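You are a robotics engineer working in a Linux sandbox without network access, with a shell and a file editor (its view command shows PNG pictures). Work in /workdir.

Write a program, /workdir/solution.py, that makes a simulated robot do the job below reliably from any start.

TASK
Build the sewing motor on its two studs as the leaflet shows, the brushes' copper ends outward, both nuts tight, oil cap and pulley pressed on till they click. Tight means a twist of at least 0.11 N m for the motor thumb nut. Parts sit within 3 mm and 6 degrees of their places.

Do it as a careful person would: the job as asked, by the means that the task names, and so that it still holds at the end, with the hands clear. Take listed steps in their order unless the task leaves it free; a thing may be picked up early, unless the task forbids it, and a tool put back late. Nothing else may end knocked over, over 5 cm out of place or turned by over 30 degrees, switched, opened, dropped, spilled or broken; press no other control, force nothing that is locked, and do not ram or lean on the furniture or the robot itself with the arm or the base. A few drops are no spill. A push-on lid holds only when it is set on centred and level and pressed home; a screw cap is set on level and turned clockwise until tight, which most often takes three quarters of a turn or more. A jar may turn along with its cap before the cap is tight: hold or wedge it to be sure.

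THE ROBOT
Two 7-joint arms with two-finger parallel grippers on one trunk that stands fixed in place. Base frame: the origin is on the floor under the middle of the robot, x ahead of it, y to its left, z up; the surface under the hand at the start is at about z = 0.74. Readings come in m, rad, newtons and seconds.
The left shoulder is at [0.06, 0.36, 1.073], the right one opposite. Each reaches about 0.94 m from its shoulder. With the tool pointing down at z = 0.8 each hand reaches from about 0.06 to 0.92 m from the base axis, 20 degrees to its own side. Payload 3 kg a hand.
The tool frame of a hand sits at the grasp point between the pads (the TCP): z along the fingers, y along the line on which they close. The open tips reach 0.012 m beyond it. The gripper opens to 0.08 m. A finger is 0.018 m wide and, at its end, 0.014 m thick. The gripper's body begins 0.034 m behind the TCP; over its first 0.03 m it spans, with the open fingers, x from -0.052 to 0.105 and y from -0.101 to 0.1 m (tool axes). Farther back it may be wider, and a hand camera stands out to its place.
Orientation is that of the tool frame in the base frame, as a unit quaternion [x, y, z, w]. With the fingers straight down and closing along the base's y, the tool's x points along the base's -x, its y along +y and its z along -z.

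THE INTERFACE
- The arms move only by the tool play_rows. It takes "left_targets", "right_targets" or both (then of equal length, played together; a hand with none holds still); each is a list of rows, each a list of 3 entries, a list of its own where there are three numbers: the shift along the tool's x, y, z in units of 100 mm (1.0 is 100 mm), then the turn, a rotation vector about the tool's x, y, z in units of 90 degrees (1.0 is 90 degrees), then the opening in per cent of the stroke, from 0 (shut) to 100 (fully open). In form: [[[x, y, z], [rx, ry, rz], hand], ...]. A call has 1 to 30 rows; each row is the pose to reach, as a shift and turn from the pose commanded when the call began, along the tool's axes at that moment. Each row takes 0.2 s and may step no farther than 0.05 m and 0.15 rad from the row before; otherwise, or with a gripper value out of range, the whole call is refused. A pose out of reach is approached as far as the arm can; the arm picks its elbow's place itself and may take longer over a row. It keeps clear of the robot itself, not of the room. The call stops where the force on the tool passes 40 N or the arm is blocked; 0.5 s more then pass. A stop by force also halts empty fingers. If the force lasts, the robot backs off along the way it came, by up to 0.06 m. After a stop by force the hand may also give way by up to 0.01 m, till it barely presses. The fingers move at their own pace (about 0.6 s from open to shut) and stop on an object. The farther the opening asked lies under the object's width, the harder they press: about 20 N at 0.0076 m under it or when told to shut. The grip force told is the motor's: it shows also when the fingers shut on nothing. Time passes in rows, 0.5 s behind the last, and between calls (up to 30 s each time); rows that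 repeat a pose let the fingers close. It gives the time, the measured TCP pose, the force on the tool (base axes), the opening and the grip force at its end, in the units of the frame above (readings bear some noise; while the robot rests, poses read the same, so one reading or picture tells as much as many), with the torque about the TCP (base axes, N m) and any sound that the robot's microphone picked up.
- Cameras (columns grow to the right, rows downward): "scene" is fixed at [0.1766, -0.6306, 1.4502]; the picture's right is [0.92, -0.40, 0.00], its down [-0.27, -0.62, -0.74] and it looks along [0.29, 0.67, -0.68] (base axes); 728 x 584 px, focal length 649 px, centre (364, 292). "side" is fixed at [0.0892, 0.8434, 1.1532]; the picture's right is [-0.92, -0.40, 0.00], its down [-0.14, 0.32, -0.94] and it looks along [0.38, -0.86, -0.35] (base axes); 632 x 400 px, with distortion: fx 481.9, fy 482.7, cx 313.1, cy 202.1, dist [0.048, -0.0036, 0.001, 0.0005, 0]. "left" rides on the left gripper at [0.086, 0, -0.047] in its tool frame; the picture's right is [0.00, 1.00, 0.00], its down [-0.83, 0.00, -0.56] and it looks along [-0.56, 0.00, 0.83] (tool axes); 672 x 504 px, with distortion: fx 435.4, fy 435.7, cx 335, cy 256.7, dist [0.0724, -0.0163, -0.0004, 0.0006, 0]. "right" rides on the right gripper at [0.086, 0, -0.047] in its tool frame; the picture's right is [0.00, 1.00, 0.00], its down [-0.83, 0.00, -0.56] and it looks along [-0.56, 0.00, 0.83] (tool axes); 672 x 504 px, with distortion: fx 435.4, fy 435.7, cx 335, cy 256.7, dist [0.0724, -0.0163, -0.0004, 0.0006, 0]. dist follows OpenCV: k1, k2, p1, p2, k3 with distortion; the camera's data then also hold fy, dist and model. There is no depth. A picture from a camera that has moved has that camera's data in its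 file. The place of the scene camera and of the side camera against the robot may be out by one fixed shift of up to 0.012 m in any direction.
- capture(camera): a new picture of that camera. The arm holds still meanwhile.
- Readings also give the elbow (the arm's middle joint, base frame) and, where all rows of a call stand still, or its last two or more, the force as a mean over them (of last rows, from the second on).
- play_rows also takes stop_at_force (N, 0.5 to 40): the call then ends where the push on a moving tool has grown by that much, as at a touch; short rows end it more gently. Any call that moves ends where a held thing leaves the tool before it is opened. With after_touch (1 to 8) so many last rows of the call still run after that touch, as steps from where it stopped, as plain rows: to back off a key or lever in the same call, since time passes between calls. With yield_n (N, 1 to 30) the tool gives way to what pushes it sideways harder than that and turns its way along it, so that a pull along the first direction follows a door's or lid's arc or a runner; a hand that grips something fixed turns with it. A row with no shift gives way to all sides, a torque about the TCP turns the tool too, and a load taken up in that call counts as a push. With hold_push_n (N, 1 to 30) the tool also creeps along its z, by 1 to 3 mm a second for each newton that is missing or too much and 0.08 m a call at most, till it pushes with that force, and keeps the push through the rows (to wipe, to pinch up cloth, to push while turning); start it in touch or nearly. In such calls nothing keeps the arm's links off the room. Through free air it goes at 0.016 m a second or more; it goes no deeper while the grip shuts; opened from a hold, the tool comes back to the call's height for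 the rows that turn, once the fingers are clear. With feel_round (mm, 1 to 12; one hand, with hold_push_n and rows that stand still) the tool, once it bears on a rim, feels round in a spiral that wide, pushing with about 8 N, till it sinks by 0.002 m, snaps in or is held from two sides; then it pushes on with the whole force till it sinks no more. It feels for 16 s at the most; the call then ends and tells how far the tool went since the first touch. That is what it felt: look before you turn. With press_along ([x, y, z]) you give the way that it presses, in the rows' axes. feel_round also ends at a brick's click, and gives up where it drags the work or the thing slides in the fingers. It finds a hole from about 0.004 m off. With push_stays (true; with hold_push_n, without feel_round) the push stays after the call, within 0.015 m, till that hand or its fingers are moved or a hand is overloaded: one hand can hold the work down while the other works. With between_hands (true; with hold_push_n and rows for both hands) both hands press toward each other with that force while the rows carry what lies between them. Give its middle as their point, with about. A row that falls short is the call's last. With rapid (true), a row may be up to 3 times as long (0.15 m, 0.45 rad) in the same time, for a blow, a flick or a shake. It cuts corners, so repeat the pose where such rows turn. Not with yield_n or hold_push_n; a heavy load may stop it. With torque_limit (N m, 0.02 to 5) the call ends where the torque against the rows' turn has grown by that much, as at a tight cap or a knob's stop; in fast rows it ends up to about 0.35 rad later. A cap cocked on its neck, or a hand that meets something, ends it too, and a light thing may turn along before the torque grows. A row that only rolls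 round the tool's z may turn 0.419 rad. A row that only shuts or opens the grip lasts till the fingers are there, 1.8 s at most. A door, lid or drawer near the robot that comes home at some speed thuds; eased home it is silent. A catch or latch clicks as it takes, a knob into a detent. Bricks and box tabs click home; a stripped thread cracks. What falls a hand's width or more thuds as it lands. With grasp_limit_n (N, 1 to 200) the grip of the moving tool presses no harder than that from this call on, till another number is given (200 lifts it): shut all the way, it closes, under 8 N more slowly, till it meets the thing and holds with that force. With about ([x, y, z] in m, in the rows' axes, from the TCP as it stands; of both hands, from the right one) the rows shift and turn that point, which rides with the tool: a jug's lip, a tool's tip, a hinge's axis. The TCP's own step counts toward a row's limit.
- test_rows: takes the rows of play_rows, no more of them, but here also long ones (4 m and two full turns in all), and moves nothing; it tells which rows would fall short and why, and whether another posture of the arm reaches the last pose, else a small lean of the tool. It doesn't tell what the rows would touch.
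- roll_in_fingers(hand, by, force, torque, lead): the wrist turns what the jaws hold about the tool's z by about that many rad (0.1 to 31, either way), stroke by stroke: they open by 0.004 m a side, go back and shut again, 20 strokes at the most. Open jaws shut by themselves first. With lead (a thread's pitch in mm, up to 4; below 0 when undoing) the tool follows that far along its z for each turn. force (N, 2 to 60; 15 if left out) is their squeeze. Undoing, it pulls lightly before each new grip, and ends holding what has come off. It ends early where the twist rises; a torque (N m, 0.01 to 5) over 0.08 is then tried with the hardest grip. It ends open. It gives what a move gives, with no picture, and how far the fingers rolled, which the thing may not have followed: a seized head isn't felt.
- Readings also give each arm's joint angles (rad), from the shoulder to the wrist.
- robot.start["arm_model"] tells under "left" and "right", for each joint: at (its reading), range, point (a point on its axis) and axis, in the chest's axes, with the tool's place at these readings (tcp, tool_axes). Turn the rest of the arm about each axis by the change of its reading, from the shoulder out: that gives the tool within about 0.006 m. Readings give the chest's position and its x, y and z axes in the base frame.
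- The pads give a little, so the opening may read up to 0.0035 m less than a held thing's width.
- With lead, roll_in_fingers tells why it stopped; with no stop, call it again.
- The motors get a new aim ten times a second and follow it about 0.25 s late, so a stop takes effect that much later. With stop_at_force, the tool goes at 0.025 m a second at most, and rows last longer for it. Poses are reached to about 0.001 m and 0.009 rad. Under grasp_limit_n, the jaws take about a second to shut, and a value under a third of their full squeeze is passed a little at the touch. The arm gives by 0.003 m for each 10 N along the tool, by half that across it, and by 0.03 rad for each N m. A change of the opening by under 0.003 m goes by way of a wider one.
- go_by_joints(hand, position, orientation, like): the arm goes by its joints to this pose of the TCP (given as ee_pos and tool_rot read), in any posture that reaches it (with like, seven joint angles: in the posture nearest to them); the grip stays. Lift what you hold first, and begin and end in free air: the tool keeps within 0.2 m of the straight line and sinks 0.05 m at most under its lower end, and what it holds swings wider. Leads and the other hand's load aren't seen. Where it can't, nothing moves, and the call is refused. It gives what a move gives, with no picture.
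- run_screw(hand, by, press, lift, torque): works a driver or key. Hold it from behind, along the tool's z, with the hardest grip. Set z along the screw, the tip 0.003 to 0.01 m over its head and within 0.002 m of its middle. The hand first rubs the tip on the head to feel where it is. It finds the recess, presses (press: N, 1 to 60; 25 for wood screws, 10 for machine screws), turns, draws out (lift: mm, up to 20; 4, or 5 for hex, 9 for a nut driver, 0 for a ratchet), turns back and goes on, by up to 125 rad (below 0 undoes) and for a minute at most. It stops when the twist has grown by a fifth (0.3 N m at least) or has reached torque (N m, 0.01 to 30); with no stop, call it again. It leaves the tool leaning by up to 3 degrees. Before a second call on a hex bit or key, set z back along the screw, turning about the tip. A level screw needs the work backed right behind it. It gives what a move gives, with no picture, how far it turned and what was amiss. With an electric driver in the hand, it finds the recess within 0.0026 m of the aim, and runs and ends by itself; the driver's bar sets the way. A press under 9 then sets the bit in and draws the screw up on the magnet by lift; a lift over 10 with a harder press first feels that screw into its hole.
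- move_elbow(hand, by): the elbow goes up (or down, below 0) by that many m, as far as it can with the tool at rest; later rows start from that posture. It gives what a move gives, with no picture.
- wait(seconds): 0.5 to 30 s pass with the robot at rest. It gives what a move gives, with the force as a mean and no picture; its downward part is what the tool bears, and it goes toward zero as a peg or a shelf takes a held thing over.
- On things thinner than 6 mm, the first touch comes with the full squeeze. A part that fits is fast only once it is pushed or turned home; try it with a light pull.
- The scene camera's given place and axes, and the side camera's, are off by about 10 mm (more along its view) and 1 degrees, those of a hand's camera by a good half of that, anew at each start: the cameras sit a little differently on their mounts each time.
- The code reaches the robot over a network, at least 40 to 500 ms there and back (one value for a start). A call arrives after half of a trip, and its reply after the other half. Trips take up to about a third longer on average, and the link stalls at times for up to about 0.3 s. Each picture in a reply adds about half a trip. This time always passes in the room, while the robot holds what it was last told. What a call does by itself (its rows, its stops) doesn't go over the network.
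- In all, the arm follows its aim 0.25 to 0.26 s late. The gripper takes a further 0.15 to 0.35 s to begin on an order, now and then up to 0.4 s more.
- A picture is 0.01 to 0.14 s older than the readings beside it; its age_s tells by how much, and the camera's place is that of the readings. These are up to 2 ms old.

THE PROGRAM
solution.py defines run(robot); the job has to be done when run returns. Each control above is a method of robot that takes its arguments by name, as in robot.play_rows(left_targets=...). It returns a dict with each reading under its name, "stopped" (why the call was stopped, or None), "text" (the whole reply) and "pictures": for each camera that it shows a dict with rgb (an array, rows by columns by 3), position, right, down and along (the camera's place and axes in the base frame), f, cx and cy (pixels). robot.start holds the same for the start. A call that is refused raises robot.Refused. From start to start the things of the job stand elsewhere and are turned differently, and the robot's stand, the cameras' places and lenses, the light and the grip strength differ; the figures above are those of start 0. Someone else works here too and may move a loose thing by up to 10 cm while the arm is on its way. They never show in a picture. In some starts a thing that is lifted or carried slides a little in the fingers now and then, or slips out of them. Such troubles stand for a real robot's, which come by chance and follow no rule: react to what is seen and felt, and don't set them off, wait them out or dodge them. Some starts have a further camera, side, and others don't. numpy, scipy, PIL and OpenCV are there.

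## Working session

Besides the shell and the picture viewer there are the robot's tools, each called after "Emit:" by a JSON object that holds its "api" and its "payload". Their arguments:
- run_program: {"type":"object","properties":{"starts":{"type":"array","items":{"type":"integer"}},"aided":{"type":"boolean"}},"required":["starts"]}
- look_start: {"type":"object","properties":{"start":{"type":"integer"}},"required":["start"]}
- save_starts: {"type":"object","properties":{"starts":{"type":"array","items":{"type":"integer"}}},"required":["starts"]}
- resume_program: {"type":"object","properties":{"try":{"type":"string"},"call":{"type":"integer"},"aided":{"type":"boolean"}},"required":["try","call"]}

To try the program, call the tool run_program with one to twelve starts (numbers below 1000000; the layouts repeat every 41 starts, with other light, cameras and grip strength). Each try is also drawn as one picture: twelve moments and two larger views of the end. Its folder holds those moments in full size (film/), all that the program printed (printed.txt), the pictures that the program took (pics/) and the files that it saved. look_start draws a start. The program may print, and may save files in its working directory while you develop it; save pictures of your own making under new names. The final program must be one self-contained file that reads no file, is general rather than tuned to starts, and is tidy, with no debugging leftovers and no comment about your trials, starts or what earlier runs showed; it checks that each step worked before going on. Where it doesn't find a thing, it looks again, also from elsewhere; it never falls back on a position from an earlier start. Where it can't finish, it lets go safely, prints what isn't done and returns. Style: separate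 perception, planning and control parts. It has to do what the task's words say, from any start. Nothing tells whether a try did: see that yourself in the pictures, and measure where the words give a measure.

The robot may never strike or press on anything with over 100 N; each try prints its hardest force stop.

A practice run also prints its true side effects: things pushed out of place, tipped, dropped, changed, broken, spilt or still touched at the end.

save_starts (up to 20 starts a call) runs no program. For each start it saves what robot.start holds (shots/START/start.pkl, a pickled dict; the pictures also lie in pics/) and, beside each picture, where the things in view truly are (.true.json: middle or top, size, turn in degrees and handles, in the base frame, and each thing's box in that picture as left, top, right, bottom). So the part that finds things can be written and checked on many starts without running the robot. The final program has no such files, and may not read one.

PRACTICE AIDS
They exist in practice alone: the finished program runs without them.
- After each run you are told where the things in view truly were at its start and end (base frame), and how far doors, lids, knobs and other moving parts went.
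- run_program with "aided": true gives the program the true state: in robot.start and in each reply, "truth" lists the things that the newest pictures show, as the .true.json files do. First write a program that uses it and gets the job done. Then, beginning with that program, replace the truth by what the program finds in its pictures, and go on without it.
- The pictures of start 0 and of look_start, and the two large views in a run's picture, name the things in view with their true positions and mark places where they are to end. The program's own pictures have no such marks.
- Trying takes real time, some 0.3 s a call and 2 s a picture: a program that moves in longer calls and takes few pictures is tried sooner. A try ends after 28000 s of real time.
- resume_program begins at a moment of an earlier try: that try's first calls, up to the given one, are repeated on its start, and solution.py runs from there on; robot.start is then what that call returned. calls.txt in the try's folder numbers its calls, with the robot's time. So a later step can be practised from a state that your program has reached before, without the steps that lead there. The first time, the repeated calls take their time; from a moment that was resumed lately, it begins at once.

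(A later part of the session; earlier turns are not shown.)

```bash
cd /workdir; cat src/i_grip.py
```

```text
# ======================================================================================
# Planning: how to take a part, and where to set it down
# ======================================================================================

HOVER = 0.05


class Pinch:
    """Two opposite faces that the fingers may close on, and the places of touch midway between them (part frame)."""

    def __init__(self, azimuth, width, along, heights, cost=0):
        self.azimuth, self.width, self.cost = azimuth * DEG, width * MM, cost
        self.across = turn(Z * self.azimuth) @ Y
        self.touch = apply(upright((0, 0, 0), self.azimuth), MM * np.array([(x, 0, z) for x in along for z in heights]))


def all_round(width, *bands, azimuths=range(0, 180, 15), cost=0):
    heights = np.concatenate([np.arange(low, high + 0.1) for low, high in bands])
    return [Pinch(azimuth, width, [0], heights, cost) for azimuth in azimuths]


def flats_and_ends(along, flats, ends):
    return [Pinch(0, 53.8, along, flats)] + all_round(67.8, ends, azimuths=range(50, 131, 20))


# The first pinch of a kind is the one by which it is fitted; for round parts they all are alike.
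PINCHES = {BUSH: all_round(15.9, (0.7, 12.7)), WICK: all_round(28, (0.4, 6.4)), FAN: all_round(39.6, (0.3, 7.3)),
           WASHER: all_round(15.9, (0.2, 3.2)), CAP: all_round(33.8, (0.4, 7.4)), SLEEVE: all_round(11.7, (0.4, 9.4)),
           NUT: all_round(17.8, (5, 12.8)), PULLEY: all_round(21.9, (0, 2), (10, 14)),
           ARMATURE: all_round(33.8, (40, 62)) + all_round(6.2, (82, 100), azimuths=[0], cost=6) + all_round(6.2, (102, 120), azimuths=[0], cost=9),
           PLATE: flats_and_ends((-3, 0, 3), (0.5, 2, 4, 6), (0.5, 15.5)),
           FIELD: flats_and_ends((-8, -4, 0, 4, 8), range(12, 41, 4), (12, 41)),
           SHIELD: flats_and_ends((-8, -4, 0, 4, 8), (19.5, 22, 24.5), (4, 24)),
           BRUSH: [Pinch(0, 15.7, (-2.8, -1, 1, 2.8), (3.5, 5.5, 7.5, 9.5, 11.5)), Pinch(90, 5.8, (-4, -2, 0, 2, 4), range(1, 12, 2))]}


class Hold:
    """How the tool sits on a part (in the part's frame), the width between the pads, and how the part is to be set down."""

    def __init__(self, tool, width, cost=0.0, down=None, askew=False):
        self.tool, self.width, self.cost, self.down, self.askew = tool, width, cost, down, askew


class Stop:
    """A tool pose to go to, the pose from which it is approached (hover), and the arm's posture there."""

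    def __init__(self, index, pose, hover, posture, opening, cost):
        self.index, self.pose, self.hover, self.posture, self.opening, self.cost = index, pose, hover, posture, opening, cost


class Transfer:
    """One arm takes a part; it then fits it, or (with put) sets it down at the pose down."""

    def __init__(self, arm, part, hold, pick, put=None, down=None):
        self.arm, self.part, self.hold, self.pick, self.put, self.down = arm, part, hold, pick, put, down


def squared(part):
    """A part's pose; that of a round one turned about its axis so that its y is level."""
    if part.kind.period or tilt_of(part.pose) % np.pi < 0.5 * DEG:
        return part.pose
    return part.pose @ upright((0, 0, 0), np.arctan2(-part.pose[2, 1], -part.pose[2, 0]))


def stops(room, arm, poses, hovers, costs, widths, ignore=(), load=None):
    """Those of the poses that the arm reaches and that leave room for open fingers, roughly the best first."""
    poses, hovers = np.array(poses), np.array(hovers)
    costs = costs + dislike(arm, hovers)
    for width in set(widths):
        alike = np.flatnonzero(np.array(widths) == width)
        costs[alike[room.fixed_gap(poses[alike], hand_boxes(width + 4 * MM)) < 0.8 * MM]] = np.inf
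    usable = np.flatnonzero(np.isfinite(costs))
    if not len(usable):
        return
    Q, effort = arm.chain.postures(poses[usable], arm.joints)
    waiting = []
    for k in np.argsort(effort + costs[usable])[:np.isfinite(effort).sum()]:
        index, cost = usable[k], effort[k] + costs[usable[k]]
        while waiting and waiting[0].cost <= cost:
            yield waiting.pop(0)
        path = np.array([poses[index], *line_between(poses[index], hovers[index], 4)])
        gaps = {}
        for opening in np.minimum(widths[index] + np.array([14, 9, 4.5]) * MM, FULL_OPENING):
            if room.fixed_gap(path, hand_boxes(opening)).min() > 0.8 * MM:
                gaps[opening] = min(room.parts_gap(path, hand_boxes(opening, load), ignore).min(), (opening - widths[index]) / 2)
                if gaps[opening] > 4.4 * MM:
                    break
        opening = max(gaps, key=gaps.get, default=None)
        if opening and gaps[opening] > 1 * MM:
            postures, ok = arm.chain.follows(path, Q[k])
            if ok.all() and room.arm_gap(arm.chain, postures[[0, -1]], ignore).min() > 0:
                tight = 0.6 * max(0, 5 - gaps[opening] / MM)
                waiting = sorted(waiting + [Stop(index, poses[index], hovers[index], postures[-1], opening, cost + tight)],
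                                 key=lambda stop: stop.cost)
    yield from waiting


def picks(room, arm, part, holds, ignore=()):
    poses = [squared(part) @ hold.tool for hold in holds]
    return stops(room, arm, poses, [pose @ frame(Z * -HOVER) for pose in poses], [hold.cost for hold in holds],
                 [hold.width for hold in holds], [part, *ignore])


def fitting_holds(step, on_peg=True):
    """The holds by which a part can be fitted: straight from above."""
    pinches = PINCHES[step.kind][:1] if step.kind.period else [pinch for pinch in PINCHES[step.kind] if not pinch.cost]
    tips = step.tips if on_peg else max(step.tips, 1.2 * MM)
    return [Hold(frame(Z * (tips + FINGER_TIP), grip_axes(pinch.azimuth + half)) @ frame(X * -step.lead), step.width or pinch.width)
            for pinch in pinches for half in (0, np.pi)]


def seat_stops(room, arm, motor, step):
    """For the two headings along the studs' line (seat frame: 0 or half a turn): how the arm gets to the seat, if at all."""
    found = {}
    for half, hold in enumerate(fitting_holds(step)[:2]):
        pose = motor.seat(step) @ hold.tool
        pose[2, 3] = max(pose[2, 3], LOWEST_BETWEEN_STUDS)
        hover = pose.copy()
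        hover[2, 3] = STUD_TOP + step.tips + FINGER_TIP + 0.027
        stop = next(stops(room, arm, [pose], [hover], [0], [hold.width], motor.parts), None)
        if stop and step.kind is NUT:
            rolled = np.array([pose @ upright((0, 0, 0), roll) for roll in np.linspace(-STROKE, STROKE, 5) / 2])
            postures, ok = arm.chain.follows(rolled, stop.posture)
            clear = room.hand_gap(rolled, stop.opening, ignore=motor.parts).min() > 0.002
            stop = stop if ok.all() and clear and room.arm_gap(arm.chain, postures, motor.parts).min() > 0 else None
        if stop:
            found[half] = stop
    return found


def plan_seating(room, arm, motor, step):
    """How an arm gets to a step's seat with what it holds: the half turn (0 or 1) and the stop."""
    seats = seat_stops(room, arm, motor, step)
    if step.kind is BRUSH and arm.load:
        seats = {half: stop for half, stop in seats.items() if (arm.load.in_hand[0, 0] < 0) == half}
    if not seats:
        raise Trouble("the %s arm doesn't reach the motor" % arm.side)
    return min(seats.items(), key=lambda seat: seat[1].cost)


def plan_fitting(room, seats, step, part, ignore=(), most=np.inf):
    """The best way to take a part so that it can go straight to its seat; seats has each arm's seat_stops."""
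    if tilt_of(part.pose) > 50 * DEG:
        return None
    plans = []
    for arm, reached in seats.items():
        holds = [hold for k, hold in enumerate(fitting_holds(step, part.on_peg)) if reached and (step.kind is not BRUSH or k in reached)]
        pick = next(picks(room, arm, part, holds, ignore), None) if holds else None
        if pick and pick.cost < most:
            cost = pick.cost + min(stop.cost for stop in reached.values()) + 0.7 * arm.parked
            plans.append((cost, Transfer(arm, part, holds[pick.index], pick)))
    return min(plans, key=lambda plan: plan[0], default=(0, None))[1]


def rightings(part, pinch):
    """How a part may be turned about a pinch to be set down: upright, or on its side if it is upside down.

    It may be let go somewhat short of that, to settle by itself. Gives pairs of its axes when set down and a cost.
    """
    up = squared(part)[2, :3]
    angle = np.arctan2(np.cross(up, Z) @ pinch.across, up[2])
    shorts = (0,) if part.kind is ARMATURE else (0, 7, 14, 21)
    if abs(angle) < 135 * DEG:
        return [(turn(pinch.across * np.sign(angle) * short * DEG), short / 5) for short in shorts]
    sides = [side for side in (1, -1) for rest in part.kind.rests if abs(rest[2, 2]) < 0.5
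             and (not part.kind.period or turn(pinch.across * side * np.pi / 2)[2] @ rest[2] > 0.9)]
    return [(turn(pinch.across * side * (90 + short) * DEG), short / 7) for side in sides for short in shorts]


def levelled(R):
    """The axes that a part takes when it is let go on level ground."""
    axis = R[:, 2]
    return swing(axis, axis * ([0, 0, 1] if abs(axis[2]) > 0.7 else [1, 1, 0])) @ R


def seat_pads(room, part, pinch, width, axes, down, lift):
    """Where the pads cover most of a pinch while the tips clear the ground, both as the part lies and as it is set down."""
    pose, centre = squared(part), pinch.touch.mean(0)
    grid = np.array(list(itertools.product(np.arange(-8, 8.1, 1), [0], np.arange(-20, 2, 0.5)))) * MM
    touch = ((pinch.touch - centre) @ axes)[None] - grid[:, None]
    covered = (np.abs(touch[..., 0]) < 7.5 * MM) & (touch[..., 2] > -4 * MM) & (touch[..., 2] < FINGER_TIP - 0.6 * MM)
    spans = [np.where(covered, touch[..., k], -1).max(1) - np.where(covered, touch[..., k], 1).min(1) for k in (0, 2)]
    span = np.where(covered.any(1), np.hypot(*spans), 0)
    tips = centre + (grid[:, None] + box_corners(hand_boxes(width + 6 * MM)[:1])) @ axes.T
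    clear = (room.headroom(apply(pose, tips)).min(1) > 1.0 * MM) & ((tips @ down[2]).min(1) + lift > (part.shape.points @ down[2]).min() + 0.6 * MM)
    merit = np.where(clear & (span > 3 * MM), np.minimum(span, 0.012) - 0.25 * np.abs(grid[:, 0]) - 0.05 * np.abs(grid[:, 2] + 0.004), -1)
    k = merit.argmax()
    return frame(centre + axes @ grid[k], axes), 250 * (0.012 - merit[k]) if merit[k] > 0 else np.inf


def shifting_holds(room, part, righting, askew):
    """The holds by which a part can be set down elsewhere: as it lies, or (righting) standing better than that.

    With askew, the fingers meet the part at a slant, as they have to in tight places.
    """
    holds, R = [], squared(part)[:3, :3]
    in_stand = righting and part.kind is ARMATURE
    skews = [(0, 0)]
    if askew:
        skews = [(12, 0), (-12, 0)] + [(0, a) for a in (15, -15, 30, -30) if part.kind is BRUSH or abs(R[2, 2]) < 0.5]
    leans = (0, -14, 20) if askew else (0, 15, -12, -20, -29, 30, 39, 47)
    as_it_lies = [(levelled(R), 0)] + [(R, 4)] * bool(8 * DEG < tilt_of(R) < 25 * DEG)
    for pinch, (roll, twist), sign in itertools.product(PINCHES[part.kind], np.array(skews) * DEG, (1, -1)):
        y = sign * pinch.across
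        level = abs(R[2] @ y)
        if level > (0.47 if part.kind.period or abs(R[2, 2]) > 0.5 else 0.03):
            continue
        z = unit(-R[2] + (R[2] @ y) * y)
        square = np.c_[np.cross(y, z), y, z] @ turn(Z * twist) @ turn(X * roll)
        width = pinch.width + min(np.ptp(part.shape.points @ z), 0.016) * np.sin(abs(roll)) + 0.016 * np.sin(abs(twist))
        for lean in np.array(leans) * DEG:
            axes = square @ turn(Y * lean)
            for down, cost in rightings(part, pinch) if righting else as_it_lies:
                put_lean = np.arctan2((down @ axes)[2, 0], -(down @ axes)[2, 2])
                if -(50 if in_stand else 30.5) * DEG < put_lean < (79 if in_stand else 48.5) * DEG:
                    tool, grip_cost = seat_pads(room, part, pinch, width, axes, down, STAND_DEPTH if in_stand else 0)
                    cost += grip_cost + pinch.cost + 2 * (lean ** 2 + put_lean ** 2 + level) + 4 * abs(twist)
                    if cost < np.inf and box_gap(hand_boxes(width)[3:], apply(inverse(tool), part.shape.points)) > 0.003:
                        holds.append(Hold(tool, width, cost, down, askew))
    return holds


def free_spots(room, part, motor, arms):
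    """A few places on the board with room round them, within easy reach of the arms."""
    x, y = np.meshgrid(*[np.arange(0.05 - half, half - 0.045, 0.02) for half in BOARD_HALF])
    spots = apply(room.board, np.c_[x.ravel(), y.ravel(), 0 * x.ravel()])
    cost = 2 * np.linalg.norm(spots - motor.base.middle, axis=1) + 25 * np.maximum(0.13 - room.leaflet_gap(spots), 0)
    for other in room.parts:
        gap = np.linalg.norm((spots - other.middle)[:, :2], axis=1) - other.footprint - part.footprint
        wanted = 0.11 if other.top > BOARD_Z + 0.06 else 0.05
        cost += np.where(gap < 0.015, np.inf, 40 * np.maximum(wanted - gap, 0))
    for arm in arms:
        cost += 20 * np.maximum(np.abs(np.linalg.norm((spots - arm.chain.pivots[0])[:, :2], axis=1) - 0.54) - 0.12, 0)
    chosen = []
    for spot in spots[np.argsort(cost)[:np.isfinite(cost).sum()]]:
        if len(chosen) < 4 and all(np.linalg.norm(spot - other) > 0.05 for other in chosen):
            chosen.append(spot)
    return chosen


def plan_put(room, arm, part, hold, spots, then=lambda down: True, ignore=()):
    """Where to set down a part that is held so: (stop, the part's pose there) or None; then has to agree to that pose."""
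    yaws = np.arange(0, 360, 30) * DEG
    if part.kind is ARMATURE and tilt_of(hold.down) < 50 * DEG:
        downs = [upright(room.berths[0].pose[:3, 3], yaw) for yaw in yaws]
    else:
        downs = [room.rest_pose(part.shape, turn(Z * yaw) @ hold.down, spot) for spot in spots for yaw in yaws]
    lowest = apply(downs[0] @ hold.tool, box_corners(hand_boxes(hold.width + 14 * MM)))[:, 2].min() - BOARD_Z
    poses = [shifted(down @ hold.tool, Z * np.clip(0.001 - lowest, 0.0005, 0.008)) for down in downs]
    options = stops(room, arm, poses, [shifted(pose, Z * 0.04) for pose in poses], 0.4 * (np.arange(len(poses)) // len(yaws)),
                    [hold.width] * len(poses), [part, *ignore])
    for stop in itertools.islice(options, 4):
        if then(downs[stop.index]):
            return stop, downs[stop.index]
    return None


def plan_unloading(room, arm, motor, hold=None):
    """Where to set down what an arm holds: turned as hold has it if that can be, else much as it hangs in an upright hand."""
    load = arm.load
    part = Part(load.kind, arm.pose @ load.in_hand)
    spots = free_spots(room, part, motor, [arm])
    for down in ([hold.down] if hold else []) + [levelled(grip_axes(0, lean * DEG) @ load.in_hand[:3, :3]) for lean in (0, 30, -20)]:
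        put = plan_put(room, arm, part, Hold(inverse(load.in_hand), load.width + 1.2 * MM, down=down), spots) if spots else None
        if put:
            return put
    raise Trouble("no place to set down the %s" % load.kind.name)


def plan_lowering(room, arm):
    """The pose that an arm's load takes on the ground straight below it; None if something is in the way."""
    pose = arm.pose @ arm.load.in_hand
    down = room.rest_pose(arm.load.shape, pose[:3, :3], apply(pose, arm.load.shape.middle))
    way = line_between(arm.pose, shifted(down @ inverse(arm.load.in_hand), Z * 0.005), 12)
    standing = arm.load.kind is ARMATURE and tilt_of(down) < 50 * DEG
    return None if standing or room.hand_gap(way, arm.width + 0.006, arm.load_points).min() < 0 else down


def plan_shift(room, arms, motor, part, righting, askew=False, fitters=(), then=lambda down: True, ignore=()):
    """A way to take a part and set it down with room round it (the armature, when it is righted: in its stand)."""
    holds = shifting_holds(room, part, righting, askew)
    streams = [zip(picks(room, arm, part, holds, ignore), itertools.repeat(arm)) for arm in arms] if holds else []
    for pick, arm in itertools.islice(heapq.merge(*streams, key=lambda option: option[0].cost), 12):
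        spots = free_spots(room, part, motor, [arm] if arm in fitters else [arm, *fitters[:1]])
        put = plan_put(room, arm, part, holds[pick.index], spots, then, ignore) if spots else None
        if put:
            return Transfer(arm, part, holds[pick.index], pick, *put)
    return None


def plan_step(room, arms, motor, step, parts):
    """The next transfer towards fitting one of the parts: straight to its seat, else to a better place, else clearing a neighbour away."""
    seats = {arm: seat_stops(room, arm, motor, step) for arm in arms}
    fitters = [arm for arm in arms if seats[arm]]
    if not fitters:
        raise Trouble("no arm reaches the motor")

    def shift(part, ignore=()):
        def can_go_on(down):
            there = Part(part.kind, settled(room, part.shape, down))
            if tilt_of(down) < 50 * DEG:
                return plan_fitting(room, seats, step, there, [part])
            return plan_shift(room, arms, motor, there, True, fitters=fitters, ignore=[part])

        ways = [(True, False)] * bool(tilt_of(part.pose) > 50 * DEG) + [(False, False), (False, True)]
        return first(plan_shift(room, arms, motor, part, righting, askew, fitters, can_go_on, ignore) for righting, askew in ways)

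    def clearing(part):
        near = sorted((other for other in room.parts if other is not part and other.kind in PINCHES and other not in motor.parts
                       and not other.on_peg), key=lambda other: np.linalg.norm(other.middle - part.middle) - other.shape.radius)
        return first(plan_shift(room, arms, motor, other, False, askew) for other in near[:3]
                     if plan_fitting(room, seats, step, part, [other]) or shift(part, [other]) for askew in (False, True))

    parts = sorted(parts, key=lambda part: -part.merit)
    easy, any_way = (functools.partial(plan_fitting, room, seats, step, most=most) for most in (5.5, np.inf))
    plan = first(way(part) for way in (easy, shift, any_way, clearing) for part in parts)
    if plan is None:
        raise Trouble("no way to take the %s" % step.kind.name, parts[0].middle)
    return plan


def first(options):
    return next(filter(None, options), None)


def settled(room, shape, down):
    """How a shape that is let go at a slant will come to lie."""
    return down if tilt_of(down) < 0.5 * DEG else room.rest_pose(shape, levelled(down[:3, :3]), apply(down, shape.middle))
```

```bash
cd /workdir; cat src/m_bench.py; cat dev/hooks.py
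```

```text
# ======================================================================================
# The job: looking round
# ======================================================================================

SWEEP = [(-0.09, 0.33), (0.1, 0.33), (0.1, 0.11), (-0.09, 0.11)]
ANY_HEADING = np.arange(4) * np.pi / 2


class Bench:
    """The two arms and what is known of the room; it takes the looks that keep this true."""

    def __init__(self, robot):
        self.arms = [Arm(robot, side) for side in ("left", "right")]
        self.room = Room()
        self.motor = None
        self.refuted = []

    def make_way_for(self, arm):
        for other in self.arms:
            if other is not arm and self.room.board is not None:
                other.park(self.room)

    def see(self, point, distance, headings=ANY_HEADING, slant=0.0, arm=None):
        """Views of point: one, by the given arm or the one that is placed best, or none if no arm gets there."""
        for _ in range(3):
            looks = [(look[0] + 1.5 * looker.parked, looker, look[1:]) for looker in ([arm] if arm else self.arms)
                     if (look := plan_look(self.room, looker, point, distance, headings, slant))]
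            if not looks:
                break
            _, looker, goal = min(looks, key=lambda look: look[0])
            try:
                self.make_way_for(looker)
                looker.travel(self.room, *goal, None if looker.load else FULL_OPENING)
                return [looker.look()]
            except Slipped:
                raise
            except Trouble as trouble:
                print(trouble)
        return []

    def sweep(self, arm, heading=0.0, slant=0.0):
        """Views that cover the arm's half of the board and the table round it."""
        return [view for x, y in SWEEP for view in
                self.see(apply(self.room.board, [x, y * arm.chain.side, 0]), 0.33, [heading, heading + np.pi], slant, arm)]

    def circle(self, base, arm):
        """Close views of the base from four sides."""
        return [view for k in range(4) for view in
                self.see(base.middle, 0.21, [yaw_of(base.pose) + (25 + 90 * k) * DEG], CAMERA_PITCH, arm)]

    def survey(self, heading=0.0):
        """Finds the board, the base and the parts, and how the hand cameras sit."""
        room = self.room = Room()
        for arm in self.arms:
            arm.camera = Camera(arm.side)
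            arm.move(shifted(arm.aim, Z * (1.14 - arm.aim[2, 3])))
        high = [view for arm in self.arms for view in
                self.see(np.array([0.52, 0.2 * arm.chain.side, BOARD_Z]), 0.54, [np.pi + heading], 8 * DEG, arm)]
        room.board = find_board(high)
        balance_colours(high)
        base = find_base(room, high) or find_base(room, [view for arm in self.arms for view in self.sweep(arm, heading + np.pi / 2)])
        if base is None:
            raise Trouble("the motor's base isn't in sight")
        base = Part(BASE, upright([*base.pose[:2, 3], BOARD_Z], yaw_of(base.pose)))
        room.parts, wide, close = [base], [], []
        for arm in self.arms:
            wide += self.sweep(arm, heading)
            close += self.circle(base, arm)
        calibrate(high + wide + close, [base])
        if any(sum(edge_merit([view], base) > 0.3 for view in close if view.camera is arm.camera) < 2 for arm in self.arms):
            raise Trouble("the views of the base don't agree")
        del close
        room.board = find_board(wide)
        balance_colours(wide)
        room.parts += find_pegged(room, wide)
        room.set_stand(room.parts[-1])
        room.leaflet = find_leaflet(high + wide, room.board)
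        self.motor = Motor(base)
        room.parts += find_parts(room, wide, LOOSE, room.parts)

    def loose(self, kind=None):
        """The known parts that still have to be fitted."""
        return [part for part in self.room.parts if part.kind in PINCHES and part not in self.motor.parts and kind in (None, part.kind)]

    def missing(self):
        """The kinds that still have to be fitted, and of which no loose part is known."""
        wanted = [step.kind for step in STEPS[len(self.motor.parts) - 1:]]
        for part in self.loose():
            if part.kind in wanted:
                wanted.remove(part.kind)
        return wanted

    def refresh(self, views):
        """Forgets the loose parts that the views don't bear out, and finds those that are missing or have moved into sight."""
        room, unseen = self.room, []
        for part in (part for part in self.loose() if not part.on_peg):
            near = seen_in(views, part.middle, part.shape.radius)
            if not near:
                unseen.append(part)
            elif refit(near, part, 0.003, screens_for(room, part)).merit < LIKELY:
                room.parts.remove(part)
        for berth in room.berths:
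            found = berth.kind in self.missing() and first(resight(room, view, berth) for view in seen_in(views, berth.middle))
            if found and found.merit > SURE and not any(overlap(found, part) for part in self.loose()):
                room.put_back(found)
        phantoms = [part for part in self.refuted if sum(overlap(part, other) for other in self.refuted) > 1]
        for found in find_parts(room, views, self.missing() + [part.kind for part in unseen], room.parts + phantoms):
            if found.kind not in self.missing() and found.merit > SURE:
                room.parts.remove(min((part for part in unseen if part.kind is found.kind and part in room.parts),
                                      key=lambda part: np.linalg.norm(part.middle - found.middle)))
            if found.kind in self.missing():
                room.parts.append(found)

    def refute(self, part):
        """Forgets a part that a close look didn't bear out (on a peg: three such looks), and looks round its place."""
        self.refuted.append(part)
        if not part.on_peg or self.refuted.count(part) > 2:
            self.room.parts.remove(part)
            self.look_near(part.middle)

    def look_near(self, place):
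        """Looks over the ground round a place where a part was last: from above, and while something is missing, from two sides."""
        point, views = np.array([*place[:2], BOARD_Z]), []
        away = np.arctan2(*(point - self.motor.base.middle)[1::-1])
        for headings, slant in ((ANY_HEADING, 0), ([away + 60 * DEG], 26), ([away - 60 * DEG], 26)):
            if not views or self.missing():
                views += self.see(point, 0.32, headings, slant * DEG)
                self.refresh(views)

    def look_everywhere(self, turn_number):
        """Looks over the whole bench, from other sides each time."""
        heading, slant = [(90, 0), (45, 22), (135, 22), (0, 0)][turn_number % 4]
        self.refresh([view for arm in sorted(self.arms, key=lambda arm: arm.parked) for view in self.sweep(arm, heading * DEG, slant * DEG)])

    def find_motor(self, arm):
        """Makes sure where the motor stands, looking from farther off."""
        motor = self.motor
        for distance, bearing in ((0.26, 60), (0.36, 150), (0.36, 100)):
            headings = yaw_of(motor.base.pose) + np.array([bearing, bearing + 180]) * DEG
            for view in self.see(motor.base.middle, distance, headings, 25 * DEG, arm):
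                if measure_motor(view, motor, arm.load):
                    return
                known, base = motor.base.pose, find_base(self.room, [view], self.loose() + held_part(view, arm.load))
                if base:
                    motor.move_to(upright([*base.pose[:2, 3], BOARD_Z], yaw_of(turned_like(base, known))))
                    if measure_motor(view, motor, arm.load):
                        return
                    motor.move_to(known)
        raise Trouble("the motor isn't in sight")

    def inspect(self, arm, step, view=None):
        """A step's part as it sits on the motor: as the given view shows it, or from the sides if that leaves a doubt."""
        seat, found = self.motor.seat(step), []
        sides = (side for bearing in (90, -90) for side in
                 self.see(apply(seat, step.kind.shape.middle), 0.17, [yaw_of(seat) + bearing * DEG], 35 * DEG, arm))
        for view in itertools.chain(filter(None, [view]), sides):
            measure_motor(view, self.motor)
            found.append(measure_seated(view, self.motor, step))
            if found[-1].merit > 0.3 and self.motor.is_home(found[-1], step):
                return found[-1]
        return max(found, key=lambda part: part.merit, default=Part(step.kind, seat))


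# ---------------------------------------------------------------- development hooks
import pickle, time, os, traceback, sys, builtins
cv2.setNumThreads(1)
np.set_printoptions(precision=2, suppress=True, linewidth=220)
G = globals()
class D:
    calls = 0; clock = 0; truth = []; looks = 0; tag = ''; bench = None; last = None; t0 = time.time(); limit = 6000
def print(*a):
    with open('log.txt', 'a') as f: builtins.print('[%4d %4.0f]' % (D.calls, D.clock), *a, file=f)
def _named():
    out = {}
    for k, v in G.items():
        if isinstance(v, type) and v.__module__ == D.__module__: out[k] = v
        if isinstance(v, Kind):
            out[k] = v; out[k + '.shape'] = v.shape
        if k in ('UP', 'DOWN', 'ON_X', 'ON_X_TOO', 'ON_Y'): out[k] = v
    return out
def dump(obj, path):
    ids = {id(v): k for k, v in _named().items()}
    class P(pickle.Pickler):
        def persistent_id(s, o): return 'robot' if isinstance(o, Spy) else ids.get(id(o))
    with open(path, 'wb') as f: P(f).dump(obj)
def undump(path, robot=None):
    names = dict(_named(), robot=robot)
    class U(pickle.Unpickler):
        def persistent_load(s, k): return names[k]
    return U(open(path, 'rb')).load()
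class Spy:
    def __init__(s, r): s.r = r; s.start = r.start; s.Refused = r.Refused
    def __getattr__(s, n):
        f = getattr(s.r, n)
        def g(**k):
            D.calls += 1
            if time.time() - D.t0 > D.limit: print('REAL TIME OUT'); raise SystemExit
            try: r = f(**k)
            except s.Refused as e:
                print('REFUSED', n, e, {a: np.array(b) for a, b in k.items() if a in ('position', 'orientation', 'like')}); raise
            D.clock = r.get('clock', D.clock)
            if 'left_width' in r: D.last = r
            if r.get('truth'): D.truth = r['truth']
            extra = [l for l in r['text'].split('\n') if l and not l.startswith(('stops so far', 'left', 'right', 'chest', 'clock', 'stopped', 'truth', 'taken', 'head pan')) and n != 'capture']
            h = k.get('hand') or ('left' if 'left_targets' in k else 'right')
            if 'torque_limit' in k:
                if r.get('stopped') or k['torque_limit'] > 0.08 or len(k[h + '_targets']) != 10:
                    print('    ~ limit %.3f rows %d' % (k['torque_limit'], len(k[h + '_targets'])), (r.get('stopped') or 'ran')[:18], 'w%.1f' % (1e3 * r[h + '_width']), 'g%.1f' % r[h + '_grasp_force'], 'T', np.array(r[h + '_wrist_torque']), 'F', np.array(r[h + '_force']), *extra, [(mm(t['centre'])[2], t.get('yaw')) for t in D.truth if 'nut' in t['name'] and np.linalg.norm(np.array(t['centre']) - r[h + '_ee_pos']) < 0.03])
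            elif r.get('stopped') or extra:
                print('    .', n, 'z%.1f' % (1e3 * (r[h + '_ee_pos'][2] - BOARD_Z)), 'F', np.array(r[h + '_force']), 'T', np.array(r[h + '_wrist_torque']), (r.get('stopped') or '')[:150].replace('the commanded pose now', '').replace('the force on the tool changed by as much as was asked', 'FORCE')[:110], *extra)
            return r
        return g
def wrapf(owner, name, before=None, after=None):
    f = owner[name] if isinstance(owner, dict) else getattr(owner, name)
    def g(*a, **k):
        if before: before(*a, **k)
        r = f(*a, **k)
        if after: after(r, *a, **k)
        return r
    owner.__setitem__(name, g) if isinstance(owner, dict) else setattr(owner, name, g)
def mm(v): return np.round(np.array(v) * 1e3, 1)
def lean(T): return np.arctan2(T[2, 0], -T[2, 2]) / DEG
def terr(part):
    key = {'thumb nut': 'nut', 'upper shield': 'upper end', 'motor base': 'lower end', 'oil wick': 'wick'}.get(part.kind.name, part.kind.name)
    c = [t for t in D.truth if key in t['name']]
    if not c: return ''
    t = min(c, key=lambda t: np.linalg.norm(t['centre'] - part.middle))
    return 'truth-%s tilt%d' % (mm(t['centre'] - part.middle), t['tilt'])
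def desc(p): return 'None' if p is None else '%s at %s tilt %.0f yaw %.0f m%.2f %s' % (p.kind.name, mm(p.middle - Z * BOARD_Z), tilt_of(p.pose) / DEG, yaw_of(p.pose) / DEG, p.merit, terr(p))
def saved_look(v, arm):
    D.looks += 1; os.makedirs('looks', exist_ok=True)
    b = D.bench
    dump(dict(png=cv2.imencode('.png', v.rgb)[1], f={k: x for k, x in v.__dict__.items() if k not in ('rgb', 'usable')}, load=arm.load, room=b.room, motor=b.motor, truth=D.truth, tag=D.tag, aim=arm.aim), 'looks/%04d.pkl' % D.calls)
wrapf(Arm, 'look', after=saved_look)
wrapf(Bench, '__init__', before=lambda s, r: setattr(D, 'bench', s))
wrapf(Bench, 'survey', after=lambda r, s, *a: [print('  found', desc(p)) for p in s.room.parts if not p.on_peg])
wrapf(Bench, 'refresh', before=lambda s, v: setattr(D, 'before', s.loose()), after=lambda r, s, v: print('  refresh', len(v), 'views:', 'missing', [k.name for k in s.missing()], 'new', [desc(p) for p in s.loose() if p not in D.before]))
def at_attempt(s, step):
    D.tag = step.name; os.makedirs('state', exist_ok=True); dump(s.bench, 'state/%d.pkl' % D.calls); print('==', step.name, 'real %.0f' % (time.time() - D.t0))
wrapf(Builder, 'attempt', before=at_attempt)
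wrapf(G, 'plan_step', after=lambda p, *a: print('  plan', p.arm.side, p.part.kind.name, 'lean %.0f head %.0f c%.1f open+%.0f' % (lean(p.pick.pose), yaw_of(p.pick.pose) / DEG, p.pick.cost, 1e3 * (p.pick.opening - p.hold.width)), 'SKEW' * p.hold.askew, 'PUT lean %.0f tilt %.0f at %s' % (lean(p.put.pose), tilt_of(p.down) / DEG, mm(p.down[:2, 3])) if p.put else ''))
wrapf(G, 'resight', after=lambda r, room, v, p, *a: print('  resight', desc(r), 'moved', mm(r.middle - p.middle) if r else ''))
wrapf(G, 'measure_gripped', after=lambda r, v, p, *a: print('  gripped w%.1f' % (v.opening * 1e3), 'in hand', mm(r[:3, 3]), 'vs', mm((inverse(v.tool) @ p.pose)[:3, 3]), 'm%.2f' % edge_merit([v], Part(p.kind, v.tool @ r)), 'grip', D.last[v.camera.side + '_grasp_force'], terr(Part(p.kind, v.tool @ r))))
wrapf(G, 'measure_load', after=lambda r, v, l, sc=(): print('  load m%.2f' % edge_merit([v], Part(l.kind, v.tool @ r), sc), 'w%.1f' % (v.opening * 1e3), '' if r is l.in_hand else 'SLID %s %.1f deg' % (mm(apply(r, l.shape.middle) - apply(l.in_hand, l.shape.middle)), slide_between(l.shape, r, l.in_hand)[1] / DEG), terr(Part(l.kind, v.tool @ r))))
wrapf(Builder, 'sight_motor', after=lambda r, s, arm, st: print('  miss(tool)', mm(r[0] @ arm.aim[:3, :3])[:2], 'z%.1f' % mm(arm.pose[2, 3] - BOARD_Z), 'pose-aim', mm((arm.pose - arm.aim)[:3, 3] @ arm.aim[:3, :3]), 'base', mm(s.motor.base.pose[:2, 3]), '%.2f' % (yaw_of(s.motor.base.pose) / DEG), 'm%.2f' % D.base_merit, '' if r[1] else 'UNSEEN', 'F', arm.force))
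def _base_merit(r, v, m, load=None): D.base_merit = edge_merit([v], m.base, [p for p in m.parts[1:] if p.shape.radius > 0.016] + held_part(v, load))
wrapf(G, 'measure_motor', after=_base_merit)
for n in ('find_motor', 'look_near', 'look_everywhere', 'refute'): wrapf(Bench, n, before=lambda *a, n=n: print('  >', n))
for n in ('press_down', 'uncover', 'set_down', 'let_go'): wrapf(Builder, n, before=lambda *a, n=n: print('  >', n))
def guarded(owner, name):
    f = getattr(owner, name)
    def g(*a, **k):
        try: return f(*a, **k)
        except Trouble: raise
        except Exception:
            print('BUG', traceback.format_exc()); raise Trouble('bug')
    setattr(owner, name, g)
for n in ('attempt', 'recover', 'uncover'): guarded(Builder, n)
guarded(Bench, 'look_everywhere')
def _push(arm, height, *a, f=Builder.push_home, **k):
    n = D.calls; r = f(arm, height, *a, **k); print('  pushed', r, 'in', D.calls - n, 'short %.1f' % mm(arm.pose[2, 3] - height), 'F', arm.force); return r
Builder.push_home = staticmethod(_push)
wrapf(G, 'measure_seated', after=lambda r, v, m, st: print('  seated', desc(r), 'off', mm(r.pose[:3, 3] - m.seat(st)[:3, 3])))
_run = run
def run(robot):
    t0 = time.time(); spy = Spy(robot)
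    try:
        if robot.start['clock'] > 0:
            d, n = open('/workdir/dev/resume.txt').read().split()[:2]
            D.calls = int(n); D.bench = bench = undump('/workdir/runs/%s/state/%s.pkl' % (d, n), spy)
            if 'experiment' in G: experiment(bench)
            else: build(bench)
        else: _run(spy)
    except (Exception, SystemExit): print(traceback.format_exc())
    print('END real %.0f cpu %.0f' % (time.time() - t0, time.process_time()))
    try: final_looks(spy)
    except (Exception, SystemExit): print(traceback.format_exc())
    builtins.print(open('log.txt').read().split('] END')[0].split('\n')[-2][:150])
def final_looks(spy):
    D.limit += 600
    if not spy.start.get('truth'): return
    seen = {}
    for c in spy.start['pictures']:
        for t in spy.capture(camera=c).get('truth', []): seen[t['name'], tuple(t['centre'])] = t
    b = D.bench.motor.base.pose
    for t in sorted(seen.values(), key=lambda t: t['centre'][2]): print('  true', t['name'], mm(apply(inverse(b), t['centre'])), 'tilt', t['tilt'], 'yaw %.0f' % wrap(t['yaw'] - yaw_of(b) / DEG, 360))
```

```bash
cd /workdir; cat src/n_job.py
```

```text
# ======================================================================================
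# The job: taking, setting down and fitting parts
# ======================================================================================

GENTLY, FIRMLY, SNAPPING = 7, 11, 26
SEATED, TIGHT, TIGHTER = 0.08, 0.115, 0.14
NUT_OPENING = 0.024
SNAP_ON = (CAP, PULLEY)
GIVE = 0.15 * MM
PECKS = [radius * MM * turn(Z * (radius + 2 * np.pi * (k * stride % count) / count))[:2, 0]
         for radius, count, stride in ((0.7, 5, 2), (1.3, 8, 3), (2.1, 11, 4)) for k in range(count)]


class Builder:
    """Works through the leaflet; faults lists what it couldn't make sure of."""

    def __init__(self, bench):
        self.bench, self.room, self.motor = bench, bench.room, bench.motor
        self.faults = []

    def take(self, plan):
        """Picks a part up; False if a close look shows that it doesn't lie as was planned for."""
        arm, part, room = plan.arm, plan.part, self.room
        self.bench.make_way_for(arm)
        arm.travel(room, plan.pick.hover, plan.pick.posture, plan.pick.opening)
        found = resight(room, arm.look(), part)
        if found is None:
            arm.missed.append(plan.pick.hover)
            self.bench.refute(part)
            return False
        found.pose = turned_like(found, part.pose)
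        room.parts[room.parts.index(part)] = found
        distance, angle = gap_between(squared(found) @ plan.hold.tool, plan.pick.pose)
        pick = found.kind is part.kind and distance < 0.005 and angle < 7 * DEG and next(picks(room, arm, found, [plan.hold]), None)
        if not pick:
            return False
        self.close_on(arm, found, pick, plan.hold)
        return True

    def close_on(self, arm, part, pick, hold):
        """Comes down round a part, grips it and lifts it."""
        arm.move(pick.hover @ frame(Z * 0.01), opening=pick.opening)
        arm.way_out = pick.opening, pick.hover
        arm.move(pick.pose, pace=0.01, stop_at_force=GENTLY)
        arm.wait()
        if gap_between(pick.pose, arm.pose)[0] > 0.0028:
            arm.missed.append(pick.hover)
            raise Trouble("the fingers didn't get round the %s" % part.kind.name, part.middle)
        for _ in range(4):
            miss = (pick.pose - arm.pose)[:3, 3]
            if np.linalg.norm(miss[:2]) < 0.7 * MM:
                break
            arm.shift(miss, pick.pose[2, 3])
        arm.grip(0)
        if not (0.003 if hold.askew else hold.width - 0.0035) < arm.width < hold.width + 0.0025:
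            arm.missed.append(pick.hover)
            raise Trouble("the grip on the %s is %.1f mm wide" % (part.kind.name, arm.width / MM), part.middle)
        self.room.lift(part)
        arm.load = Load(part.kind, inverse(arm.pose) @ part.pose, arm.width)
        arm.load.in_hand = measure_gripped(arm.look(), part, hold.askew)
        arm.way_out = pick.opening, pick.hover if part.on_peg else shifted(arm.aim, Z * 0.04)
        arm.withdraw()

    def check_hold(self, arm, view, most):
        """Measures the load anew; False if it has slid in the fingers by more than most, or turned."""
        load = arm.load
        before, load.in_hand = load.in_hand, measure_load(view, load, self.motor.parts)
        distance, angle = slide_between(load.shape, before, load.in_hand)
        return distance < most and angle < 3 * DEG and abs(arm.width - load.width) < 0.0025

    def set_down(self, arm, hold=None, put=None, down=None):
        """Sets the load down as planned; without a plan, on a free spot and much as it hangs."""
        for _ in range(3):
            put, down = (put, down) if put else plan_unloading(self.room, arm, self.motor, hold)
            arm.travel(self.room, put.hover, put.posture)
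            opening, arm.load.width = put.opening, arm.width
            if self.check_hold(arm, arm.look(), 0.002):
                break
            put = None
        self.let_go(arm, down, opening)

    def let_go(self, arm, down, opening):
        """Lowers the load to about the pose down, and opens."""
        load = arm.load
        in_stand = load.kind is ARMATURE and tilt_of(down) < 50 * DEG
        mark = np.zeros(3) if in_stand else load.shape.middle
        goal = shifted(arm.aim, apply(down, mark) - apply(arm.pose @ load.in_hand, mark))
        arm.way_out = opening, shifted(goal, Z * 0.04)
        arm.go(shifted(goal, Z * 0.02))
        if not in_stand:
            arm.move(shifted(goal, Z * -0.0015), pace=0.003, stop_at_force=3)
        elif not self.push_home(arm, goal[2, 3], GENTLY, near=0.004):
            raise Trouble("the armature didn't go into its stand")
        arm.grip(opening)
        self.room.parts.append(Part(load.kind, settled(self.room, load.shape, down), on_peg=in_stand))
        arm.withdraw()

    def free_hand(self, arm):
        """Takes a hand clear and sets down what it holds: straight below, if it gets to no better place."""
        arm.withdraw()
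        try:
            if arm.load:
                self.set_down(arm)
        except Trouble:
            down = arm.load and plan_lowering(self.room, arm)
            if down is None:
                raise
            self.let_go(arm, down, min(arm.width + 0.006, FULL_OPENING))

    @staticmethod
    def push_home(arm, height, force, deeper=0.0015, near=0.002):
        """Lowers the load till the tool is near height; True if it gets there. Where it is blocked, it pecks round about."""
        centre, least, pecks = arm.aim[:2, 3], np.inf, iter(PECKS)
        for _ in range(len(PECKS) + 12):
            arm.move(shifted(arm.aim, Z * (height - deeper - arm.aim[2, 3])), pace=0.005, stop_at_force=force)
            short = arm.pose[2, 3] - height
            if short < near:
                return True
            if short < least - 0.001:
                centre, least, pecks = arm.aim[:2, 3] + GIVE * arm.force[:2], short, iter(PECKS)
            offset = next(pecks, None)
            if offset is None:
                break
            above = shifted(arm.aim, Z * (arm.pose[2, 3] + 0.002 - arm.aim[2, 3]))
            arm.play([(above, arm.opening), (frame([*(centre + offset), above[2, 3]], above[:3, :3]), arm.opening)])
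        return False

    def sight_motor(self, arm, step):
        """Looks at the load and the motor together: the shift that brings the load over its way in, and whether the base was clear to see."""
        view = arm.look()
        if not self.check_hold(arm, view, 3.5 * step.play):
            raise Trouble("the %s has slid in the fingers" % step.name)
        seen = measure_motor(view, self.motor, arm.load)
        if step.kind is BRUSH:
            measure_plate(view, self.motor, arm.load)
        if step.over_shaft and (view.tool @ arm.load.in_hand)[2, 3] > step.entry + 0.015:
            measure_shaft(view, self.motor, arm.load)
        return (self.motor.way_in(step)[:3, 3] - (view.tool @ arm.load.in_hand)[:3, 3]) * [1, 1, 0], seen

    def line_up(self, arm, step):
        """Brings the load to just over its way in; gives the opening that will free it."""
        for made_sure in (False, True):
            half, seat = plan_seating(self.room, arm, self.motor, step)
            arm.travel(self.room, seat.hover, seat.posture)
            miss, seen = self.sight_motor(arm, step)
            if made_sure or (seen and np.linalg.norm(miss) < 0.015):
                break
            self.bench.find_motor(arm)
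        heading = wrap(yaw_of(self.motor.way_in(step)) + half * np.pi - yaw_of(arm.aim))
        over = nudged(arm.aim, np.r_[miss, Z * heading])
        arm.go(over)
        arm.way_out = seat.opening, over
        height = max(step.entry + 0.003 + arm.load.in_hand[2, 3], LOWEST_BETWEEN_STUDS)
        low = self.push_home(arm, height, GENTLY, 0)
        for tries in range(14 if low else 0):
            miss = self.sight_motor(arm, step)[0]
            if low and np.linalg.norm(miss) < step.play * (1 + tries / 10):
                return seat.opening
            low = arm.shift(miss, height)
        arm.missed.append(seat.hover)
        raise Trouble("the %s can't be lined up" % step.name)

    def insert(self, arm, step):
        """Brings the load home from just over its way in; True if the hand has felt it arrive, False if it has to drop the rest."""
        hang = arm.load.in_hand[2, 3]
        height = self.motor.seat(step)[2, 3] + hang
        if step.kind in SNAP_ON:
            arrived = self.push_home(arm, height + 0.003, FIRMLY, 0)
            if arrived:
                arm.move(shifted(arm.aim, Z * (height - 0.007 - arm.aim[2, 3])), pace=0.002, stop_at_force=SNAPPING)
        elif step.kind is NUT:
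            arrived = self.push_home(arm, height + 0.0045, 5)
            if arrived:
                self.screw_down(arm, step, height)
        elif arm.aim[2, 3] > LOWEST_BETWEEN_STUDS + 0.001:
            if step.over_shaft and self.push_home(arm, step.entry + hang - 0.006, FIRMLY, 0):
                arm.move(shifted(arm.aim, (self.motor.seat(step) - self.motor.way_in(step))[:3, 3]), stop_at_force=GENTLY)
            arrived = self.push_home(arm, max(height, LOWEST_BETWEEN_STUDS + 0.0015), FIRMLY)
        else:
            return False
        if not arrived:
            raise Trouble("the %s didn't go in" % step.name)
        return True

    def screw_down(self, arm, step, height):
        """Runs the nut down stroke by stroke till it is seated, and twists it tight."""
        middle = frame([*((arm.pose @ arm.load.in_hand) + arm.aim - arm.pose)[:2, 3], height], arm.aim[:3, :3])
        start = middle @ upright((0, 0, 0), -STROKE / 2)
        arm.load = None

        def stopped_by(twist, angle=STROKE, pace=10 * DEG):
            """Grips the nut anew and turns it, by pace a row; True if it resists with that twist."""
            back = line_between(arm.aim, start, 5)
            arm.play([(arm.aim, NUT_OPENING)] + [(pose, NUT_OPENING) for pose in back] + [(start, NUT_OPENING), (start, 0)])
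            if not 0.012 < arm.width < 0.021:
                raise Slipped("the fingers lost the %s" % step.name, middle[:3, 3])
            turned = line_between(arm.aim, start @ upright(Z * 0.0008, angle), round(angle / pace))
            return not arm.play([(pose, 0) for pose in turned], torque_limit=twist)

        seated = any(stopped_by(SEATED) and stopped_by(SEATED, 40 * DEG, 4 * DEG) for _ in range(40))
        tight = seated and (sum(stopped_by(TIGHTER, 40 * DEG, 2 * DEG) for _ in range(3)) > 1 or stopped_by(TIGHT, 40 * DEG, 2 * DEG))
        if not tight:
            self.faults.append("the %s doesn't resist with the twist that makes it tight" % step.name)
        arm.grip(NUT_OPENING)
        arm.move(middle)

    def press_down(self, arm, step):
        """Presses on a part of the motor with the fingertips."""
        planned, seat = self.motor.seat(step), plan_seating(self.room, arm, self.motor, step)[1]
        arm.travel(self.room, seat.hover, seat.posture, step.straddle)
        measure_motor(arm.look(), self.motor)
        over = shifted(arm.aim, (self.motor.way_in(step) - planned)[:3, 3] * [1, 1, 0])
        arm.go(over)
        arm.way_out = step.straddle, over
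        height = max(planned[2, 3] + FINGER_TIP, LOWEST_BETWEEN_STUDS)
        arm.move(shifted(over, Z * (height - over[2, 3])), pace=0.005, stop_at_force=SNAPPING if step.kind in SNAP_ON else FIRMLY)

    def fit(self, arm, step):
        """Puts the load on the motor, and makes sure that it sits in its place."""
        view, felt, place, arm.heard = None, False, self.motor.base.middle, ""
        try:
            opening = self.line_up(arm, step)
            felt = self.insert(arm, step)
            arm.grip(0.021 if step.kind is BRUSH else min(opening, arm.width + 0.009))
            arm.way_out = arm.opening, arm.way_out[1]
            arm.move(shifted(arm.aim, Z * min(0.045, arm.way_out[1][2, 3] - arm.aim[2, 3])), pace=0.015)
            view = arm.look()
        except Slipped as slip:
            if np.linalg.norm((slip.place - place)[:2]) > 0.05:
                raise
            print("%s: %s" % (step.name, slip))
        arm.withdraw()
        for pressed in range(3):
            part = self.bench.inspect(arm, step, view)
            if part.merit < (0.12 if felt else LIKELY):
                raise Trouble("the %s isn't in its place" % step.name, place)
            home = self.motor.is_home(part, step) and (step.kind not in SNAP_ON or "snap" in arm.heard)
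            if home or pressed == 2:
                break
            view = None
            try:
                self.press_down(arm, step)
            except Trouble as trouble:
                print("%s: %s" % (step.name, trouble))
            arm.withdraw()
        if not home:
            self.faults.append("the %s doesn't seem to be home" % step.name)
        self.motor.parts.append(part)
        self.room.parts.append(part)

    def transfer(self, plan, step=None):
        """Carries out a plan; True if that has fitted the step's part."""
        if self.take(plan):
            if not plan.put:
                self.fit(plan.arm, step)
                return True
            self.set_down(plan.arm, plan.hold, plan.put, plan.down)
        return False

    def uncover(self, kind):
        """Moves a large part elsewhere (the armature: into its stand), and looks where it lay."""
        for part in self.bench.loose(kind):
            plan = None if part.on_peg else plan_shift(self.room, self.bench.arms, self.motor, part, kind is ARMATURE)
            if plan:
                self.transfer(plan)
                self.bench.look_near(part.middle)

    def searches(self):
        """Ways to find a missing part, in the order in which to try them."""
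        looks = [functools.partial(self.bench.look_everywhere, turn_number) for turn_number in range(4)]
        moves = [functools.partial(self.uncover, kind) for kind in (ARMATURE, SHIELD, PLATE, FIELD)]
        return iter([looks[0], moves[0], *looks[1:3], *moves[1:], looks[3]])

    def recover(self, trouble):
        """Frees the hands after a trouble, and looks at what it may have changed."""
        for arm in self.bench.arms:
            self.free_hand(arm)
        if trouble.place is not None:
            self.bench.look_near(trouble.place)

    def complete(self, step):
        """Tries till a step is done; False if it can't be."""
        trouble, told, searches = None, [], self.searches()
        for _ in range(24):
            try:
                if trouble:
                    self.recover(trouble)
                    trouble = None
                if self.bench.loose(step.kind):
                    if self.attempt(step):
                        return True
                elif search := next(searches, None):
                    search()
                else:
                    print("%s: it isn't to be found" % step.name)
                    break
            except Trouble as error:
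                print("%s: %s" % (step.name, error))
                trouble = error
                told.append(str(error))
                if told.count(told[-1]) > 5:
                    break
        return False

    def attempt(self, step):
        return self.transfer(plan_step(self.room, self.bench.arms, self.motor, step, self.bench.loose(step.kind)), step)

    def clear_away(self):
        """Sets down what the hands still hold, and takes them clear of the work."""
        for arm in sorted(self.bench.arms, key=lambda arm: arm.parked):
            for _ in range(3):
                try:
                    self.free_hand(arm)
                    arm.park(self.room)
                except Trouble as trouble:
                    print(trouble)


def build(bench):
    """Fits the parts that are still missing, and tells what is left undone."""
    builder = Builder(bench)
    try:
        for step in STEPS[len(bench.motor.parts) - 1:]:
            if not builder.complete(step):
                break
    finally:
        builder.clear_away()
        undone = builder.faults + ["the %s isn't fitted" % step.name for step in STEPS[len(bench.motor.parts) - 1:]]
        print("Not done: " + "; ".join(undone) if undone else "The motor is built.")


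def run(robot):
    bench = Bench(robot)
    for heading in (0, 90, 45):
        try:
            bench.survey(heading * DEG)
        except Trouble as trouble:
            print(trouble)
        else:
            return build(bench)
    print("Not done: nothing is fitted, since the board and the motor's base weren't found.")
```

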